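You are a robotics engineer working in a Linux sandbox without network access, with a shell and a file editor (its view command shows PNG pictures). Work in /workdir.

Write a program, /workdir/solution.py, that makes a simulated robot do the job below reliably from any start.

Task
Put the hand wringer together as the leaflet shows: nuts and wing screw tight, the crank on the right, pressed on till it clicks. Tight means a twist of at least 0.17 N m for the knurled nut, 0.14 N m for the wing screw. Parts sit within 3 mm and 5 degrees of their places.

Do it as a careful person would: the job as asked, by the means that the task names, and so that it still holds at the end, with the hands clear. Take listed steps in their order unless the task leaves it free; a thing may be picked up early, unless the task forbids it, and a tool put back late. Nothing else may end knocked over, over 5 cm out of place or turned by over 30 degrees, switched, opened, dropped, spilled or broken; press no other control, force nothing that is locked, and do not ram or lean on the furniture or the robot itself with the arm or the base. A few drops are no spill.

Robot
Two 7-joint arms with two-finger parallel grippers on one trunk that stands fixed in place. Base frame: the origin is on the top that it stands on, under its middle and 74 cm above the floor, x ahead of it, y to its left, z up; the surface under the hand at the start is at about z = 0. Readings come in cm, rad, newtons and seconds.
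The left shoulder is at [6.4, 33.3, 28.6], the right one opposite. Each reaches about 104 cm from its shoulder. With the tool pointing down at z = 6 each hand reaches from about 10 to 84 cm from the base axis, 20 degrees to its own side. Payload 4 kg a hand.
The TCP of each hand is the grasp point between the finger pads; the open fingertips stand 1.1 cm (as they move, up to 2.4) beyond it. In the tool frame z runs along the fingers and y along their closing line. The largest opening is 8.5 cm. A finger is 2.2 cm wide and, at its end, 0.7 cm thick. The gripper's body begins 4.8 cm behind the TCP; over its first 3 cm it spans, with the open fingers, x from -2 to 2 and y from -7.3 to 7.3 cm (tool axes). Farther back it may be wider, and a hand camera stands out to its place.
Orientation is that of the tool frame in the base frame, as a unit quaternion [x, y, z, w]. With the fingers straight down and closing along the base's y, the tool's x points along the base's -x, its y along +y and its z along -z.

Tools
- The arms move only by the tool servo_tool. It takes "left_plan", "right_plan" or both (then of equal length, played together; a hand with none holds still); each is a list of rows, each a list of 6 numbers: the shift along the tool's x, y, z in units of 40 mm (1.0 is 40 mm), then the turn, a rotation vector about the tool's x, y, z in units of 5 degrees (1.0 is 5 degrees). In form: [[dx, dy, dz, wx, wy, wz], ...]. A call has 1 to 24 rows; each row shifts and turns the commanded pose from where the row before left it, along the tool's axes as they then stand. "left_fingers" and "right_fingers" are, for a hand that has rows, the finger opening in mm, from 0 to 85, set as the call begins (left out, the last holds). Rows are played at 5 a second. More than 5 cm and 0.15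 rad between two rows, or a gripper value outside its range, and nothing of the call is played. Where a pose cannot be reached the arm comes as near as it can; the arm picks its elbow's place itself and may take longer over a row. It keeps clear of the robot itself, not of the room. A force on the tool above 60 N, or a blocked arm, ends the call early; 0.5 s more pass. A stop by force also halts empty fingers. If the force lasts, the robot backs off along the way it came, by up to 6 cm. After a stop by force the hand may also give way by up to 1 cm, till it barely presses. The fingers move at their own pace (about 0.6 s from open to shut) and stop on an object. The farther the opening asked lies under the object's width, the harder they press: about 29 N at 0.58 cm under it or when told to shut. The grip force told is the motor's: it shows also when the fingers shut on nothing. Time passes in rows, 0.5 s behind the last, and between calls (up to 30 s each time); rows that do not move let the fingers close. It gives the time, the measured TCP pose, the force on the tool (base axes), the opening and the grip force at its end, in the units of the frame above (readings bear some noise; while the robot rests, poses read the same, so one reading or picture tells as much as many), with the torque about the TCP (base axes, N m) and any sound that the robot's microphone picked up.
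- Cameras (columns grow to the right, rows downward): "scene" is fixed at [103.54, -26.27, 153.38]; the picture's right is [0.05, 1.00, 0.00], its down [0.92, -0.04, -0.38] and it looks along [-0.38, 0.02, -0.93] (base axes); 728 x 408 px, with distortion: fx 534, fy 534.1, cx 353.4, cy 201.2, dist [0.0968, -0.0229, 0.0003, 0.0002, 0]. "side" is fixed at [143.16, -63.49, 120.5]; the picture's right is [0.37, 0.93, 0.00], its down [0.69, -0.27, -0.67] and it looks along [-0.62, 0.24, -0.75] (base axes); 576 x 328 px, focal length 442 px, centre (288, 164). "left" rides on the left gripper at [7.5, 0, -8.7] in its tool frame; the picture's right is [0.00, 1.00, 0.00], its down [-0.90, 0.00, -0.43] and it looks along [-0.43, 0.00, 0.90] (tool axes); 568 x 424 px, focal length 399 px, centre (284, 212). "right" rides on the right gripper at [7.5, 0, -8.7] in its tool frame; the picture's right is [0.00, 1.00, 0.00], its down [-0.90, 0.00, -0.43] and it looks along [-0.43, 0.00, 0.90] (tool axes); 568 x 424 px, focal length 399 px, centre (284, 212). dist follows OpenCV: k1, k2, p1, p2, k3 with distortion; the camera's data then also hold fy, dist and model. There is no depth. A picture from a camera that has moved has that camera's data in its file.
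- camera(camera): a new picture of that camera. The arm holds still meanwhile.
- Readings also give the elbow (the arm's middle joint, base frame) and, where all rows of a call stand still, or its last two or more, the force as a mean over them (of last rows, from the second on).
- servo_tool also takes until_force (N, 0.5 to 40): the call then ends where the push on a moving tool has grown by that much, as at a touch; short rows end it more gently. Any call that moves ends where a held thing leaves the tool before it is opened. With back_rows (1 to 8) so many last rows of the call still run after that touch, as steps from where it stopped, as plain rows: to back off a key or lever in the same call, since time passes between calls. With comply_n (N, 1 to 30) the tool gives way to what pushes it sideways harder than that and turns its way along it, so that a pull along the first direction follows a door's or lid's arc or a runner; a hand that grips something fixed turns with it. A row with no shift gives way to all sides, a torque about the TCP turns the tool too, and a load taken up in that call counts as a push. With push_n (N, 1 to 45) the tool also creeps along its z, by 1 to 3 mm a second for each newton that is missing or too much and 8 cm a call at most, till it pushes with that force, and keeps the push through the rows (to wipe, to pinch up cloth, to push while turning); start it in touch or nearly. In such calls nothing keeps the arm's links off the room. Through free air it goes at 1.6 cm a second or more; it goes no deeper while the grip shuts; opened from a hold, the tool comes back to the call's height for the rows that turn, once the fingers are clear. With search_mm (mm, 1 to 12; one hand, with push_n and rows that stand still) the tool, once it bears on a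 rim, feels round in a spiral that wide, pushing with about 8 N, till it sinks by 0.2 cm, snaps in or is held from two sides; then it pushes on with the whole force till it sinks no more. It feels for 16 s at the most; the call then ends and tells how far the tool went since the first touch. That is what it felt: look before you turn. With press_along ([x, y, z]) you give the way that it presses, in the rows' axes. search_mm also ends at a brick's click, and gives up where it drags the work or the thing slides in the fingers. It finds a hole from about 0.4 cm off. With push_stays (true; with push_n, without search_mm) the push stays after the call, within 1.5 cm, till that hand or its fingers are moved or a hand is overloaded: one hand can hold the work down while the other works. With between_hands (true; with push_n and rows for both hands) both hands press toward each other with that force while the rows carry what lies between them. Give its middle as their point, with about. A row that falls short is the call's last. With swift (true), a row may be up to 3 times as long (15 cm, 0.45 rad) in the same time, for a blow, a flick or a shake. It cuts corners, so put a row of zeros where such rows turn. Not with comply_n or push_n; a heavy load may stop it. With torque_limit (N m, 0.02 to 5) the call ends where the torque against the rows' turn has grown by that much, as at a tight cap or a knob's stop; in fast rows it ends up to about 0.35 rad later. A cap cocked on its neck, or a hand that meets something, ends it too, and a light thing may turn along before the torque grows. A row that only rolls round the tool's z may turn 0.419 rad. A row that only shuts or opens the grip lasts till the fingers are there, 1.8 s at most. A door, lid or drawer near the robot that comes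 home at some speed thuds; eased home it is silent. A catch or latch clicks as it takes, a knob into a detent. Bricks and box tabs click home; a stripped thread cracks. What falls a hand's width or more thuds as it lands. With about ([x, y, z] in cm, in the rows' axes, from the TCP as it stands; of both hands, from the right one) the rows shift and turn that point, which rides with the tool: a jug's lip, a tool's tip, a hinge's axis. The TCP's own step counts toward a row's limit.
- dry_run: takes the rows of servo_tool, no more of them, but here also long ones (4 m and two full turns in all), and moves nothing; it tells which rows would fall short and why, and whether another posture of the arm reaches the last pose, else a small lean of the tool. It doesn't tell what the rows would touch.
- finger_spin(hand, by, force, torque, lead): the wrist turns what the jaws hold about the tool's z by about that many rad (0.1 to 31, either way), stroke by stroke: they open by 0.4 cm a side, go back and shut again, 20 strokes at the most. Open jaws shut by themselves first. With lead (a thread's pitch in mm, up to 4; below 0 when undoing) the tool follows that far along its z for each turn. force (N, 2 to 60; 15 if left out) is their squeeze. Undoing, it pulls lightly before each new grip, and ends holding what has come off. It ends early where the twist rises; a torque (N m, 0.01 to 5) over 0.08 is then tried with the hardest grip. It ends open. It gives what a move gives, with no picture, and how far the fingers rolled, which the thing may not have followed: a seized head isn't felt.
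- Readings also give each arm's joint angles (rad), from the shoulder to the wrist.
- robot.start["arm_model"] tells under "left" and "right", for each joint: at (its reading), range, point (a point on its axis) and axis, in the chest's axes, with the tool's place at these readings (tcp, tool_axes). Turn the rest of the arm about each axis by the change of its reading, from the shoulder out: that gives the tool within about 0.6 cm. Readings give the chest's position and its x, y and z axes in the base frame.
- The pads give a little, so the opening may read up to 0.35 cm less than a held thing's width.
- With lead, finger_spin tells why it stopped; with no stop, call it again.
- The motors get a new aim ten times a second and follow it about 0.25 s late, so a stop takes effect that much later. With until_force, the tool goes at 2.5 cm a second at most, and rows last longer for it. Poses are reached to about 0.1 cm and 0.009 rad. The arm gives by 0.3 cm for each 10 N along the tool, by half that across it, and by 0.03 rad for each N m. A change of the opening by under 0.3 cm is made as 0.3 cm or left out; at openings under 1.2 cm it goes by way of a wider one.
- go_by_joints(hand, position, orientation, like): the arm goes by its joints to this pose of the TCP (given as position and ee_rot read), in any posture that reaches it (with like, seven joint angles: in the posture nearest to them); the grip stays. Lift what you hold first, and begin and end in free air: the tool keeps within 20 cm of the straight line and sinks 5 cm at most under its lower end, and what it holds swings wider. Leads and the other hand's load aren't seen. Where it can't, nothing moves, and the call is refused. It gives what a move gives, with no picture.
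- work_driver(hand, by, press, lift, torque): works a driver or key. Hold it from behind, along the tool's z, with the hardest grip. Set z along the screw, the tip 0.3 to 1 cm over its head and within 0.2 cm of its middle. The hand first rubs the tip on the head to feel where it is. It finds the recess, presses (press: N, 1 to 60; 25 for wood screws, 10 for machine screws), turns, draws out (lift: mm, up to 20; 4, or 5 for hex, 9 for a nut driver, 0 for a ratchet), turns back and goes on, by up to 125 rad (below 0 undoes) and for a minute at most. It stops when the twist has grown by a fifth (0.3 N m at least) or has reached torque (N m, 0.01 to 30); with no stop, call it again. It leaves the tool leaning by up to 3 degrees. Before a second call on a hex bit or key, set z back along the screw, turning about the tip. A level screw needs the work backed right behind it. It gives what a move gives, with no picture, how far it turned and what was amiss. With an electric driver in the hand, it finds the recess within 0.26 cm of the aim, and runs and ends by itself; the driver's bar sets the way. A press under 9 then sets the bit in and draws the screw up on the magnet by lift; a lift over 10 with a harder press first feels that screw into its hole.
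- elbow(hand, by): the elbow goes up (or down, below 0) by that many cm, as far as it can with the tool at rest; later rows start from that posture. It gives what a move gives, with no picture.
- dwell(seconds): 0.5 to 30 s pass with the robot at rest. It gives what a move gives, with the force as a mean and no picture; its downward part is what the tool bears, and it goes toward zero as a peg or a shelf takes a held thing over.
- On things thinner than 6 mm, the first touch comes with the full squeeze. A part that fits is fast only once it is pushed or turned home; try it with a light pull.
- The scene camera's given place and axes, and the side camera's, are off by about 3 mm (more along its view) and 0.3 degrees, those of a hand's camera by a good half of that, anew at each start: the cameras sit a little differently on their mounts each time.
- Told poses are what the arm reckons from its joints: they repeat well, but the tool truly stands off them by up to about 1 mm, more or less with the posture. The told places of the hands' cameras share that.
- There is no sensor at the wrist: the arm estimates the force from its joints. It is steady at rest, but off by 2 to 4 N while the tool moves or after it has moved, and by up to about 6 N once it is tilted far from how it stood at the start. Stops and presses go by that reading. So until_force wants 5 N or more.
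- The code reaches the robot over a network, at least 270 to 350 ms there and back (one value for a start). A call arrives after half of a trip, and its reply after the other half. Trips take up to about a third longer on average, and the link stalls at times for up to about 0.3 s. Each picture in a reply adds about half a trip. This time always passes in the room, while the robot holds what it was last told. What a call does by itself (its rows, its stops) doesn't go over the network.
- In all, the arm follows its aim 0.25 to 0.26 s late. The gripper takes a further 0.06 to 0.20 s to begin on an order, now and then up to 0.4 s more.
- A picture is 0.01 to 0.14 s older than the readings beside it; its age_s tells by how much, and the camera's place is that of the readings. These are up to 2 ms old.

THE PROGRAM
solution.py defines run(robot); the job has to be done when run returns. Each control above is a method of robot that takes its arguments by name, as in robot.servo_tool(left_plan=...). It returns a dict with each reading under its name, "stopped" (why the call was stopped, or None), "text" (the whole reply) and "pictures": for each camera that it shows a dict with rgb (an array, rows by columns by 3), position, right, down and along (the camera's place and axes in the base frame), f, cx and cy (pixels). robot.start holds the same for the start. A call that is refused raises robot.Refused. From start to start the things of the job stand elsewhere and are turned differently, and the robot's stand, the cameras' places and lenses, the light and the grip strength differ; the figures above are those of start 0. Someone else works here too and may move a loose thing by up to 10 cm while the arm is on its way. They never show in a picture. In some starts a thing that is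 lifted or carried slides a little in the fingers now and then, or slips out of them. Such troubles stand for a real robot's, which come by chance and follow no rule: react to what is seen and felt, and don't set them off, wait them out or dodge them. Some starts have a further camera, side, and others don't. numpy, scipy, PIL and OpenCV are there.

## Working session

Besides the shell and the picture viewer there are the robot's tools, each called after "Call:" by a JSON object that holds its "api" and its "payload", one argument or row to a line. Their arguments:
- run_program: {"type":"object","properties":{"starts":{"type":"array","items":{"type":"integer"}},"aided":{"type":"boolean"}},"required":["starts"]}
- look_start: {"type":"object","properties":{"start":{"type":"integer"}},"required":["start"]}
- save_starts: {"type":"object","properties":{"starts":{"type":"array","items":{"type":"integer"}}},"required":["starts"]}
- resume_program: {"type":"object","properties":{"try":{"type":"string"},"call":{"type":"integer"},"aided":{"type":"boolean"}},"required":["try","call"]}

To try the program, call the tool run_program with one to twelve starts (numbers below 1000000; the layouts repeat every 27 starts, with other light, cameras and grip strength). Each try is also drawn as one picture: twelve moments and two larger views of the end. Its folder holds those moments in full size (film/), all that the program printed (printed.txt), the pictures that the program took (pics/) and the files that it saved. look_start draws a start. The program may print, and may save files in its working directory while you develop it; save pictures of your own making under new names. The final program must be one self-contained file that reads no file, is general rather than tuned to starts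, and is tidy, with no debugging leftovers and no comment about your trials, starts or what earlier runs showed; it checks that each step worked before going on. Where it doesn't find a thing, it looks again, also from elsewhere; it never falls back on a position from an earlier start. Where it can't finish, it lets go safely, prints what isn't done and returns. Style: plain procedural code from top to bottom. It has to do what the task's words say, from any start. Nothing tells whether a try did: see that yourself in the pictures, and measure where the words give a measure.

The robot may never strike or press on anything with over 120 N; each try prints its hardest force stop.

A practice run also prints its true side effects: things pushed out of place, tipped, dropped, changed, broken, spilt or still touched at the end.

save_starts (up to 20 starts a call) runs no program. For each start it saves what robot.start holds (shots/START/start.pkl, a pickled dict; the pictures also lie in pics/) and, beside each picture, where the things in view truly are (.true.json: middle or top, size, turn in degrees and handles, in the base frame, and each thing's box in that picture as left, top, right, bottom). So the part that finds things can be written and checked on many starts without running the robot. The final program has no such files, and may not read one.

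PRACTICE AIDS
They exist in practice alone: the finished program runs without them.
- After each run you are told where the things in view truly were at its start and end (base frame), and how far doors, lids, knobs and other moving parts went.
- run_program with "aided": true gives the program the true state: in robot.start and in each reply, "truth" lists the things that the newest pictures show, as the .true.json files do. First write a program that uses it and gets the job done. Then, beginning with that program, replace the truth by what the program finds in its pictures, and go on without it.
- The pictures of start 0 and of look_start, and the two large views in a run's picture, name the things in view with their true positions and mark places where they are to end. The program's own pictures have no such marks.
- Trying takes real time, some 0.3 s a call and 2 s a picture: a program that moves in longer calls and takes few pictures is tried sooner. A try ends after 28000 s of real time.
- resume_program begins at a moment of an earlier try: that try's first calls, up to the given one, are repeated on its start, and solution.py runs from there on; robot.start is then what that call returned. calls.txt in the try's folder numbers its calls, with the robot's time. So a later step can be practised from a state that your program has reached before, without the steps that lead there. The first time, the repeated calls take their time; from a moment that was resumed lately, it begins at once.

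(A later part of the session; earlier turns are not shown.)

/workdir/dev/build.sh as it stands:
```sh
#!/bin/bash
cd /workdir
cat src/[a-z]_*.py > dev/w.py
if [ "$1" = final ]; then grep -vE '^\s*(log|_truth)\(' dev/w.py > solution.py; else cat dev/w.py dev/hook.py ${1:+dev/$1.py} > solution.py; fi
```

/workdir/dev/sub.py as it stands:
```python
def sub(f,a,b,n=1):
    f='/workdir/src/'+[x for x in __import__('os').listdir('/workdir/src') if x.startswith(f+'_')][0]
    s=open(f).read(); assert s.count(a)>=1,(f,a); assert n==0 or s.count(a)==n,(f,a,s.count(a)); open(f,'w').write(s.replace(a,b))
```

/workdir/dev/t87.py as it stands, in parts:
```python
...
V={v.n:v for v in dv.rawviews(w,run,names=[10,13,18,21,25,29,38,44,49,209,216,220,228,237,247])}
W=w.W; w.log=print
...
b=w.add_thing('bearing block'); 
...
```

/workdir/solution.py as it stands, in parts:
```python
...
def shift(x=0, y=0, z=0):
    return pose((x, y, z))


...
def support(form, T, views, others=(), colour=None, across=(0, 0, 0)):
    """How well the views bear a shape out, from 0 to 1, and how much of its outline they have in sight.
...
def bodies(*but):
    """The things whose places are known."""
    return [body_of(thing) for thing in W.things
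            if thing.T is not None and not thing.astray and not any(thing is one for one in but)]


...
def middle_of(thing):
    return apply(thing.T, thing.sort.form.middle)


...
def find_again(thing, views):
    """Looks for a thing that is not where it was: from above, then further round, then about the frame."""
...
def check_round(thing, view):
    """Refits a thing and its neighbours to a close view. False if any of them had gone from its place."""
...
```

View /workdir/v/a.png

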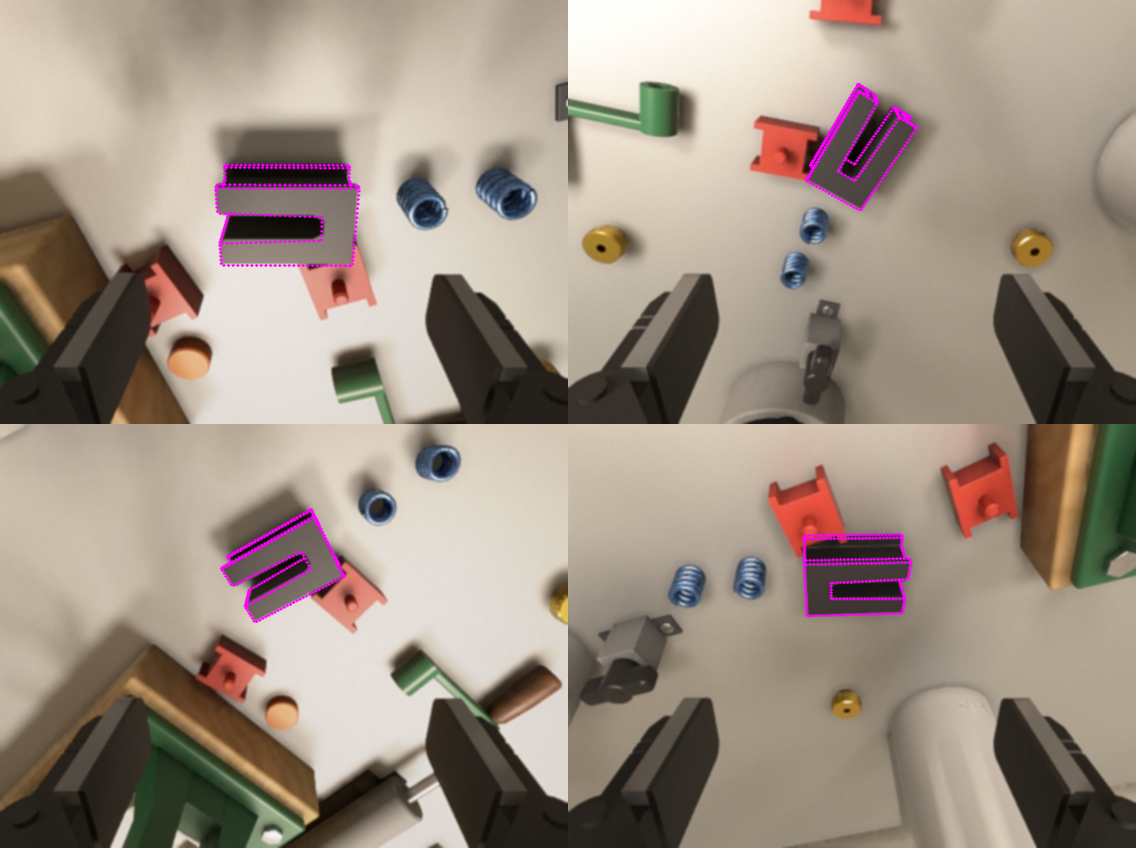

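```bash
cd /workdir; cat src/d_moving.py; cat dev/sub.py dev/fk.sh; sed -n 1,60p dev/tumble.py
```

```text
# ---------------------------------------------------------------- the robot

# What the program knows: the last reply, where the cameras sit, what the hands hold, and the things.
W = Record(robot=None, reply=None, shoulder={}, mount={}, tint={}, offset={}, held={}, missed=[], things=[], frame=None,
           clicked=False, chance=np.random.default_rng(0))


def other_hand(hand):
    return HANDS[1 - HANDS.index(hand)]


def tool(hand):
    return pose(W.reply[hand + '_position'], Rotation.from_quat(W.reply[hand + '_ee_rot']).as_matrix())


def width(hand):
    return W.reply[hand + '_width']


def call(control, **arguments):
    W.reply = {**W.reply, **getattr(W.robot, control)(**arguments)}
    W.clicked = W.clicked or bool(re.search(r'heard:.*(snap|click)', W.reply['text']))
    return W.reply


def arm_bodies(hand):
    joints = [W.shoulder[hand] * (1, 1, 0), W.shoulder[hand], np.array(W.reply[hand + '_elbow']),
              apply(tool(hand), (0, 0, -WRIST))]
    return [(LIMB, pose(start + unit(end - start) * along) @ aligned(end - start))
            for start, end in zip(joints, joints[1:]) for along in np.linspace(0, np.linalg.norm(end - start) - 12, 3)]


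def robot_bodies():
    return [(TRUNK, np.eye(4))] + [body for hand in HANDS for body in arm_bodies(hand) + [hand_at(width(hand), tool(hand))]]


def named(name):
    return next(thing for thing in W.things if thing.name == name)


def body_of(thing):
    return thing.sort.form, thing.T


def bodies(*but):
    """The things whose places are known."""
    return [body_of(thing) for thing in W.things
            if thing.T is not None and not thing.astray and not any(thing is one for one in but)]


def obstacles(hand, *but):
    far = other_hand(hand)
    return (bodies(W.held[hand], *but) + [(TRUNK, np.eye(4)), hand_at(width(far), tool(far))]
            + arm_bodies(far) + arm_bodies(hand)[:3])


def picture(camera):
    shot = call('camera', camera=camera)['pictures'][camera]
    view = view_of(shot, robot_bodies(), W.tint.get(camera, 1.))
    view.camera = camera
    if camera in HANDS:
        view.tool = view.T @ inv(CAMERA)
        view.T = view.tool @ W.mount[camera]
    return view


def posture(hand, T):
    """For these tool poses, with the elbow up: the wrist, its distance from the shoulder, and the way the forearm points."""
    wrist = T[..., :3, 3] - WRIST * T[..., :3, 2]
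    line = unit(wrist - W.shoulder[hand])
    length = dot(line, wrist - W.shoulder[hand])
    cosine = np.clip((FOREARM ** 2 + length ** 2 - UPPER_ARM ** 2) / (2 * FOREARM * length), -1, 1)
    return wrist, length, line * cosine - unit((0, 0, 1) - line * line[..., 2:]) * np.sqrt(1 - cosine ** 2)


def off_walls(hand, T, swivel=16):
    """Whether the forearm, also if the elbow swivels, keeps off the trunk and the walls behind the wringer and the robot."""
    wrist, _, forearm = posture(hand, T)
    line = unit(wrist - W.shoulder[hand])
    along = line * dot(line, forearm)
    ways = [along + np.cos(angle) * (forearm - along) + np.sin(angle) * np.cross(line, forearm)
            for angle in np.radians([-swivel, 0, swivel])]
    points = [wrist - back * way for way in ways for back in np.linspace(0, FOREARM, 5)]
    return ((apply(inv(W.frame.T), points)[..., :2] < (90, 39)).all(-1)
            & (np.linalg.norm(apply(inv(POLE), points)[..., :2], axis=-1) > 10)).all(0)


def raise_elbow(hand):
    """The elbow lags when the arm swings round; this brings it back over the line from shoulder to wrist."""
    wrist, _, forearm = posture(hand, tool(hand))
    if np.linalg.norm(wrist - FOREARM * forearm - W.reply[hand + '_elbow']) > 5:
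        call('elbow', hand=hand, by=30)


def reaches(hand, T, straightest=.96):
    """Whether the arm takes these tool poses at ease and has not missed them before."""
    x, z = T[..., :3, 0], T[..., :3, 2]
    _, length, forearm = posture(hand, T)
    bend = dot(forearm, z)
    downward = dot(unit(z - forearm * bend), unit(forearm * forearm[..., 2:] - (0, 0, 1)))
    easy = ((25.5 < length) & (length < 72.7) & (-.41 < bend) & (bend < straightest) & (downward > -.3)
            & (dot(unit(forearm - z * bend), x) > -.87))[..., 0] & off_walls(hand, T)
    for which, missed in W.missed:
        if which == hand:
            easy = easy & (np.abs((T - missed) * (1, 1, 1, .05)).max((-2, -1)) > .14)
    return easy


def twisted(hand, T):
    """How far round the wrist is rolled in these tool poses, from 0 to 1."""
    return (1 - dot(unit(T[..., :2, 3] - W.shoulder[hand][:2]), unit(T[..., :2, 0]))[..., 0]) / 2


def to_polar(hand, T):
    """A tool pose as azimuth about the arm's base, radius, height, lean (two angles) and roll."""
    offset = T[:2, 3] - W.shoulder[hand][:2]
    local = turn(z=-bearing_of(offset)) @ T
    lean = aligned(-local[:3, 2])
    return np.r_[bearing_of(offset), np.linalg.norm(offset), T[2, 3], steps_of(lean)[3:5],
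                 bearing_of((inv(lean) @ local)[:3, 0])]


def from_polar(hand, place):
    azimuth, radius, height, lean_x, lean_y, roll = place
    return (shift(*W.shoulder[hand][:2]) @ turn(z=azimuth) @ shift(radius, 0, height) @ turn(lean_x, lean_y)
            @ turn(z=roll) @ DOWN)


def straight(start, end, step=3.5):
    """The poses of a straight move, a row apart."""
    change = steps_of(inv(start) @ end)
    count = int(max(np.linalg.norm(change[:3]) / step, np.linalg.norm(change[3:]) / min(8, 5 * step)) + .999) or 1
    return [start @ twist(change * (i + 1) / count) for i in range(count)]


def swung(hand, start, end, step=4.4):
    """The poses of a move round the arm's own base, between two polar places."""
    change = np.abs(end - start)
    length = np.linalg.norm([np.radians(change[0]) * max(start[1], end[1]), change[1], change[2]])
    count = int(max(length / step, (abs(end[0] - start[0] + end[5] - start[5]) + change[3] + change[4]
                                   + change[0] * np.radians(np.abs(np.r_[start[3:5], end[3:5]]).max())) / 8)) + 1
    return [from_polar(hand, start + (end - start) * (i + 1) / count) for i in range(count)]


def rows_of(start, path):
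    return [(steps_of(inv(A) @ B) / (4, 4, 4, 5, 5, 5)).tolist() for A, B in zip([start] + path, path)]


def can_follow(hand, path):
    some = [path[i] for i in sorted(set(np.linspace(len(path) - 1, 0, 24).round().astype(int)))]
    try:
        return 'fall short' not in W.robot.dry_run(**{hand + '_plan': rows_of(tool(hand), some)})['text']
    except W.robot.Refused:
        return False


def follow_load(hand):
    """Keeps track of the held thing; raises Mishap if it has left the fingers."""
    thing = W.held[hand]
    if thing:
        thing.T = tool(hand) @ thing.grip
        if width(hand) < thing.width - .45 or 'left the tool' in str(W.reply['stopped']):
            thing.grip, thing.astray, W.held[hand] = None, True, None
            raise Mishap(f'the {thing.name} has slipped out of the fingers')


def play(hand, path, opening=None, **options):
    """Moves the tool through the poses, ending with a short row. True if it got to the last."""
    if opening is not None:
        options[hand + '_fingers'] = float(np.clip(opening * 10, 0, 85))
    back = steps_of(inv(path[-1]) @ ([tool(hand)] + path)[-2])
    size = max(np.linalg.norm(back[:3]) / .25, np.linalg.norm(back[3:]) / 1.3)
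    if size > 1.9:
        path = path[:-1] + [path[-1] @ twist(back / size), path[-1]]
    rows = rows_of(tool(hand), path)
    for first in range(0, len(path), 24):
        reply = call('servo_tool', **{hand + '_plan': rows[first:first + 24]}, **options)
        follow_load(hand)
        distance, angle = apart(tool(hand), path[first:first + 24][-1])
        if reply['stopped'] or distance > 1 or angle > 3:
            return False
    return True


def move(hand, T, step=3.5, **options):
    return play(hand, straight(tool(hand), T, step), **options)


def lift(hand, by, step=2):
    return move(hand, shift(z=by) @ tool(hand), step)


def clearance(T, opening, others, load=None, enough=1.):
    """The room that the hand, and the (shape, grip) that it carries, have at this pose."""
    moving = [hand_at(opening, T)] + ([(load[0], T @ load[1])] if load else [])
    return min(min(gap(body, others, enough), apply(body[1], body[0].corners)[:, 2].min() + .2) for body in moving)


def fall_risk(hand, places):
    """What a way through these polar places costs with a load: it is better low, beside the frame and off the table's edge."""
    azimuth, radius, z = np.concatenate([np.linspace(a, b, 8) for a, b in zip(places, places[1:])])[:, :3].T
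    spots = np.c_[radius * np.cos(np.radians(azimuth)), radius * np.sin(np.radians(azimuth)), z] + W.shoulder[hand] * (1, 1, 0)
    x, y, z = apply(inv(W.frame.T), spots[1:]).T
    over = (np.abs(x) < 18) & (np.abs(y) < 10)
    return np.linalg.norm(np.diff(spots, axis=0), axis=1) @ (z / 4 + 4 * over + np.maximum(z / 3 - 22 - y, 0) ** 2)


def routes(hand, goal, opening):
    """Free ways for the hand from where it is to the goal: plain ones, low before high, and then winding ones."""
    held, ends = W.held[hand], (tool(hand), goal)
    load, others = held and (held.sort.form, held.grip), obstacles(hand)
    rooms = [clearance(T, opening, others, load, 1.5) - .1 for T in ends]
    if rooms[1] < 0:
        return
    start, end = (to_polar(hand, T) for T in ends)
    chance, tried = np.random.default_rng(0), {}

    def roomy(T):
        need = min([1.3] + [room + .05 * apart(T, one)[0] for room, one in zip(rooms, ends)])
        return (need < 1.3 or off_walls(hand, T)) and clearance(T, opening, others, load, need) >= need

    def free(a, b):
        if (*a, *b) not in tried:
            shares = chance.permutation(np.linspace(0, 1, 2 * len(swung(hand, a, b)) + 2)[1:])
            tried[(*a, *b)] = all(roomy(from_polar(hand, a + (b - a) * share)) for share in shares)
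        return tried[(*a, *b)]

    def through(places):
        legs = [swung(hand, a, b, 2.8 if held else 4.4) for a, b in zip(places, places[1:]) if np.abs(a - b).max() > .01]
        return [T for leg in legs for T in leg + leg[-1:]][:-1] or [goal]

    def raised(place, height):
        higher = [np.r_[place[0], place[1] + pull, max(height, place[2]), place[3:]]
                  for pull in sorted(np.arange(-21, 21.5, 1.5), key=abs)]
        return next((one for one in higher if reaches(hand, from_polar(hand, one))), place)

    plain, corners = [[start, end]], box(range(-36, 45, 8), (-17, -12, -5, 4, 12, 16), (0,)) if held else []
    for height in (1, 10, 13, 16, 20, 28, 34, 40):
        first, last = raised(start, height), raised(end, height)
        plain.append([start, first, last, end])
        for corner in corners if height < 28 else ():
            corner = apply(W.frame.T, corner) + (0, 0, (first[2] + last[2]) / 2)
            before, after = (np.linalg.norm(corner - T[:3, 3]) for T in ends)
            place = np.r_[to_polar(hand, pose(corner) @ DOWN)[:3], (after * start + before * end)[3:] / (before + after)]
            plain.append([start, first, place, last, end])
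    for places in sorted(plain, key=lambda places: fall_risk(hand, places) + 5 * len(places)) if held else plain:
        if (len(places) < 5 or reaches(hand, from_polar(hand, places[2]))) and all(map(free, places, places[1:])):
            yield through(places)
    trees = [[start]], [[end]]
    for trial in range(600):
        tree, facing_tree = trees[trial % 2], trees[1 - trial % 2]
        stem = tree[chance.integers(len(tree))]
        place = stem[-1] + chance.uniform() * ((0, 0, 16, 0, 0, 0) + chance.normal(size=6) * (10, 7, 8, 12, 12, 35))
        if place[2] < 48 and abs(place[5]) < 170 and reaches(hand, from_polar(hand, place)) and free(stem[-1], place):
            tree.append(stem + [place])
            other = max(facing_tree, key=lambda way: way[-1][2] + 15 * chance.uniform())
            if free(place, other[-1]):
                yield through((tree[-1] + other[::-1])[::1 - 2 * (trial % 2)])


def travel(hand, goal, opening=None, beyond=()):
    """Takes the hand to the goal through free air, if it can also go on from there to the poses beyond.

    Near a wall it goes in short stages, and minds the elbow before each."""
    if opening is not None and opening < width(hand) - 1 and clearance(tool(hand), opening, obstacles(hand)) > .5:
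        play(hand, [tool(hand)] * 2, opening)
    raise_elbow(hand)
    ways = itertools.islice(routes(hand, goal, max(width(hand), opening or 0)), 3)
    path = next((path for path in ways if can_follow(hand, path + list(beyond))), None)
    while path:
        count = max(4, np.argmin(np.r_[off_walls(hand, np.array(path), 45), False]))
        if not play(hand, path[:count], opening):
            lift(hand, 2, .5)
            break
        path = path[count:]
        raise_elbow(hand)
        if not path:
            return True
    W.missed.append((hand, goal))
    return False


PARKED = {'right': (-40, 29, 42, 0, 0, 0), 'left': (-5, 36, 38, 0, 0, 0)}


def unfold(hand):
    """Parks an arm in its plain posture, from high in the air."""
    goal = from_polar(hand, PARKED[hand])
    for swivel in (0, .3, -.3):
        like = [np.radians(PARKED[hand][0]) * np.sign(W.model[hand]['axis'][0][2]) + swivel, 0, swivel, 1.5, 0, 1.6, 0]
        with suppress(W.robot.Refused):
            call('go_by_joints', hand=hand, position=goal[:3, 3].tolist(), like=like,
                 orientation=Rotation.from_matrix(goal[:3, :3]).as_quat().tolist())
            break


def park(hand):
    """Takes an arm out of the way; if the other one hems it in, that one first. A wound-up arm is unfolded."""
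    for rise, which in itertools.product((0, 4, 6, 8), (hand, other_hand(hand))):
        goal = from_polar(which, PARKED[which])
        parked = apart(tool(which), goal)[0] < 1 or (not rise or lift(which, rise, .5)) and travel(which, goal)
        joints = W.reply[which + '_joint angles']
        if tool(which)[2, 3] > 36 and (joints[5] < 0 or abs(joints[2]) > 1.7 or rise and not parked):
            unfold(which)
        if apart(tool(hand), from_polar(hand, PARKED[hand]))[0] < 1:
            return
    raise Stuck(f'the {hand} arm finds no way back')


def crossed(hand, T):
    """Whether the arm would lie across the other one at this tool pose, as seen from above."""
    lines = [np.linspace((W.shoulder[which], wrist), (wrist, end[:3, 3]), 9).reshape(-1, 3)[:, :2]
             for which, end in ((hand, T), (other_hand(hand), tool(other_hand(hand)))) for wrist in [apply(end, (0, 0, -WRIST))]]
    return np.linalg.norm(lines[0][::2, None] - lines[1], axis=2).min() < 13


def look(hand, points, distance, but=(), leans=(0, 20, 40), seen_from=(), keep_off=()):
    """Brings the hand's camera to where it sees the points best from a new side. True if it got there."""
    middle, others, far = (points.min(0) + points.max(0)) / 2, obstacles(hand) + list(keep_off), other_hand(hand)
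    here, options, ranked = to_polar(hand, tool(hand)), [], []
    for lean in leans:
        for way, roll in itertools.product(range(0, 360, 45 if lean else 360), range(0, 360, 30)):
            T = pose(middle) @ turn(z=way) @ turn(y=lean) @ turn(z=roll - way) @ DOWN
            T = T @ pose(-apply(CAMERA, distance * unit((0, -.17, 1))))
            side = unit(apply(T, CAMERA[:3, 3]) - middle)
            if reaches(hand, T, .88) and not crossed(hand, T) and all(side @ unit(eye - middle) < .87 for eye in seen_from):
                options.append((lean / 200 + abs(to_polar(hand, T)[5] - here[5]) / 1500, T))
    screens = bodies(*but) + [(TRUNK, np.eye(4)), hand_at(width(far), tool(far))] + arm_bodies(far) + arm_bodies(hand)[:3]
    for cost, T in sorted(options, key=lambda option: option[0]):
        if len(ranked) > 2 and cost > sorted(option[0] for option in ranked)[2]:
            break
        if clearance(T, OPEN, others, enough=2) >= 2:
            lens = Record(T=T @ CAMERA, bodies=[hand_at(OPEN, T)], **W.lens)
            ranked.append((cost + 1 - in_sight(lens, points, screens).mean(), T))
    return any(travel(hand, T, OPEN) for _, T in sorted(ranked, key=lambda option: option[0])[:5])

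def sub(f,a,b,n=1):
    f='/workdir/src/'+[x for x in __import__('os').listdir('/workdir/src') if x.startswith(f+'_')][0]
    s=open(f).read(); assert s.count(a)>=1,(f,a); assert n==0 or s.count(a)==n,(f,a,s.count(a)); open(f,'w').write(s.replace(a,b))
#!/bin/bash
cd /workdir/dev; export OMP_NUM_THREADS=1 OPENBLAS_NUM_THREADS=1
a=();b=();i=0; for s in ${@:-$(seq 0 26)}; do if ((i++%2)); then b+=($s); else a+=($s); fi; done
(timeout 570 python3 fake.py ${a[@]} > /tmp/a.txt 2>&1 &  timeout 570 python3 fake.py ${b[@]} >/tmp/b.txt 2>&1; wait); cat /tmp/a.txt /tmp/b.txt | sed "s/'//g; s/ block//g; s/pics [0-9]* //" | tr "\n" "|"
"""stand-in stress test: a part lies anyhow near the frame. usage: tumble.py seed count [step...]"""
import sys
ARGS=sys.argv[1:];sys.argv=sys.argv[:1]
exec(open('/workdir/dev/fake.py').read())
w.log=(lambda *a:print(*a)) if V else (lambda *a:notes.append(a) if a[0] in('relay','MISHAP','none','rescue','plan') else 0)
def _find(thing,views): thing.astray=False
w.find_again=_find
SEATS=[('drip pan',shift(z=5.48))]+[(s[1],s[2]) for s in STEPS[1:10]]+[('thrust pad',shift(z=18.66)),('top bar',shift(z=POST_TOP))]+[('knurled nut',shift(e*POST_X,e*STUD_Y,POST_TOP+1.18)) for e in ENDS]+[('wing screw',shift(z=POST_TOP+2.03))]+[('feed board',shift(0,e*PIN_Y,10.14)) for e in ENDS]+[('crank',None)]
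steps=[int(a) for a in ARGS[2:]] or [2,6,8,10,13,14,17]
for seed in range(int(ARGS[0]),int(ARGS[0])+int(ARGS[1])):
    rng=np.random.default_rng(seed);st=int(rng.integers(27));i=steps[seed%len(steps)];notes=[];t0=time.time()
    for k in ('shoulder','mount','model','lens'): setattr(W,k,ref[k])
    W.missed=[];W.things=[];W.held={h:None for h in HANDS}
    for name,T in LAY[st]: add_thing(name,T.copy())
    W.frame=W.things[0];W.robot=Fake();W.reply=W.robot.reply()
    for name,seat in SEATS[:i]:
        t=next(t for t in loose() if t.name==name);t.T=W.frame.T@seat;t.fixed=True
    th=next(t for t in loose() if t.name==SEATS[i][0])
    rests=[*th.sort.rests[1:],*th.sort.rests[1:],th.sort.rests[0],resting(th.sort.form,x=180)] if not th.sort.long or os.environ.get('U') else th.sort.rests
    if th.name=='crank': rests=[*th.sort.ready]
    k=int(rng.integers(len(rests)))
    while 1:
        x,y,yaw=rng.uniform(-32,42),rng.uniform(-25,19),rng.uniform(0,360)
        th.T=W.frame.T@shift(x,y)@turn(z=yaw)@rests[k]
        if gap(body_of(th),standing_obstacles(th))>.1 and apply(inv(W.frame.T)@th.T,th.sort.form.corners)[:,1].min()>-28: break
    where=f'{x:.0f},{y:.0f} {steps_of(rests[k])[3:].round().astype(int).tolist()} gap{gap(body_of(th),standing_obstacles(th),9):.1f}'
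    class Enough(Exception): pass
    _log=w.log
    def counting(*a):
        _log(*a)
        if len(notes)>24 or time.time()-t0>100: raise Enough()
    w.log=counting
    try: attempt(*STEPS[i]);res='ok'
    except Exception as e: res='FAIL '+(repr(e) if isinstance(e,(Stuck,Enough)) else repr(e)[:90]+str(traceback.extract_tb(e.__traceback__)[-1][1:3]))
    w.log=_log
    print(seed,th.name,where,res,''.join({'relay':'r','MISHAP':'M','none':'n','rescue':'x','plan':'p'}[n[0]] for n in notes),f'{time.time()-t0:.0f}s',flush=True)
```

```bash
cd /workdir/dev; python3 - <<'E'
from sub import sub
sub('e','''    """Refits a thing and its neighbours to a close view. False if any of them had gone from its place."""
''','''    """Refits a thing and its neighbours to a close view. False if any of them did not show in its place.

    Black parts may gleam, so their edges alone can vouch for them. A view that has misled is not taken again."""
''')
sub('e','''slack=(.3, .3, .02, .1, .1, 3))
''','''slack=(.3, .3, .02, .1, .1, 3))
            if one.sort.colour == 'black':
                score = max(score, support(one.sort.form, T, [view], bodies(one))[0] - .2)
''')
sub('e','''    for one in gone:
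        find_again(one, [view])
''','''    for one in gone:
        before = middle_of(one)
        find_again(one, [view])
        if np.linalg.norm(middle_of(one) - before) < .3:
            W.missed.append((view.camera, view.tool))
''')
E
cd ..; dev/build.sh final; python3 dev/lint.py; diff dev/final_v2.py solution.py
cat >> dev/t87.py <<'E'
b.T=rest
w.find_again=lambda *a:print('find_again')
print(w.check_round(b,V[209]),w.check_round(b,V[247]),W.missed)
for dx,dy in ((1,0),(0,1),(-1.5,0),(0,-1.5),(2,2),(-3,1),(4,0),(0,4),(-4,0),(0,-4)):
    b.T=w.shift(dx,dy)@rest; W.missed=[]
    print(dx,dy,w.check_round(b,V[209]))
E
python3 dev/t87.py | tail -42
```

```text
1302c1302,1304
<     """Refits a thing and its neighbours to a close view. False if any of them had gone from its place."""
---
>     """Refits a thing and its neighbours to a close view. False if any of them did not show in its place.
> 
>     Black parts may gleam, so their edges alone can vouch for them. A view that has misled is not taken again."""
1306a1309,1310
>             if one.sort.colour == 'black':
>                 score = max(score, support(one.sort.form, T, [view], bodies(one))[0] - .2)
1311a1316
>         before = middle_of(one)
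1312a1318,1319
>         if np.linalg.norm(middle_of(one) - before) < .3:
>             W.missed.append((view.camera, view.tool))
247 0.17 0.78 edges [0.73 0.78] [ 0.01 -0.06  0.02 -0.43  0.01  0.  ]
220 0.75 0.88 edges [0.75 0.88] [ 0.    0.01  0.05 -0.26  0.   -0.  ]
228 0.83 0.88 edges [0.83 0.88] [ 0.   -0.04 -0.01  0.   -0.    0.  ]
237 0.76 0.79 edges [0.76 0.79] [ 0.    0.03 -0.    0.38  0.01 -0.  ]
[[ 24.39   0.02   0.11]
 [ 30.06   0.02   0.16]
 [335.46   0.03   0.62]
 [341.68   0.18   0.65]
 [348.27   0.33   0.66]]
  check bearing block 0.55 0.78 [ 0.01 -0.08  0.02 -0.37  0.01  0.  ]
  check bearing block 0.53 0.78 [ 0.01  0.02  0.01 -0.05  0.01  0.  ]
True True []
  check bearing block 0.11 0.78 [-0.    0.19 -0.17 -0.36 -0.   -0.  ]
find_again
1 0 False
  check bearing block 0.07 0.78 [ 0.   -0.27  0.07  3.02  0.   -0.  ]
find_again
0 1 False
  check bearing block 0.18 0.83 [ 0.    0.04  0.33  0.23  0.   -0.01]
find_again
-1.5 0 False
  check bearing block 0.08 0.82 [ 0.   -0.36 -0.03  2.96  0.   -0.01]
find_again
0 -1.5 False
  check bearing block 0.07 0.77 [ 0.   -0.34  0.28 -0.38 -0.   -0.  ]
find_again
2 2 False
  check bearing block 0.12 0.82 [ 0.   -0.35  0.05 -1.1  -0.   -0.  ]
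find_again
-3 1 False
  check bearing block 0.0 0.79 [-0.    0.19  0.   -0.05  0.   -0.01]
find_again
4 0 False
  check bearing block 0.0 0.82 [-0.    0.02 -0.   -4.74 -0.   -0.  ]
find_again
0 4 False
  check bearing block 0.04 0.82 [ 0.   -0.23  0.01 -2.08 -0.   -0.  ]
find_again
-4 0 False
  check bearing block 0.04 0.88 [ 0.   -0.47  0.34 -1.    0.    0.  ]
find_again
0 -4 False
```

```bash
cd /workdir; cp solution.py dev/final_v3.py
```

```text
(no output)
```

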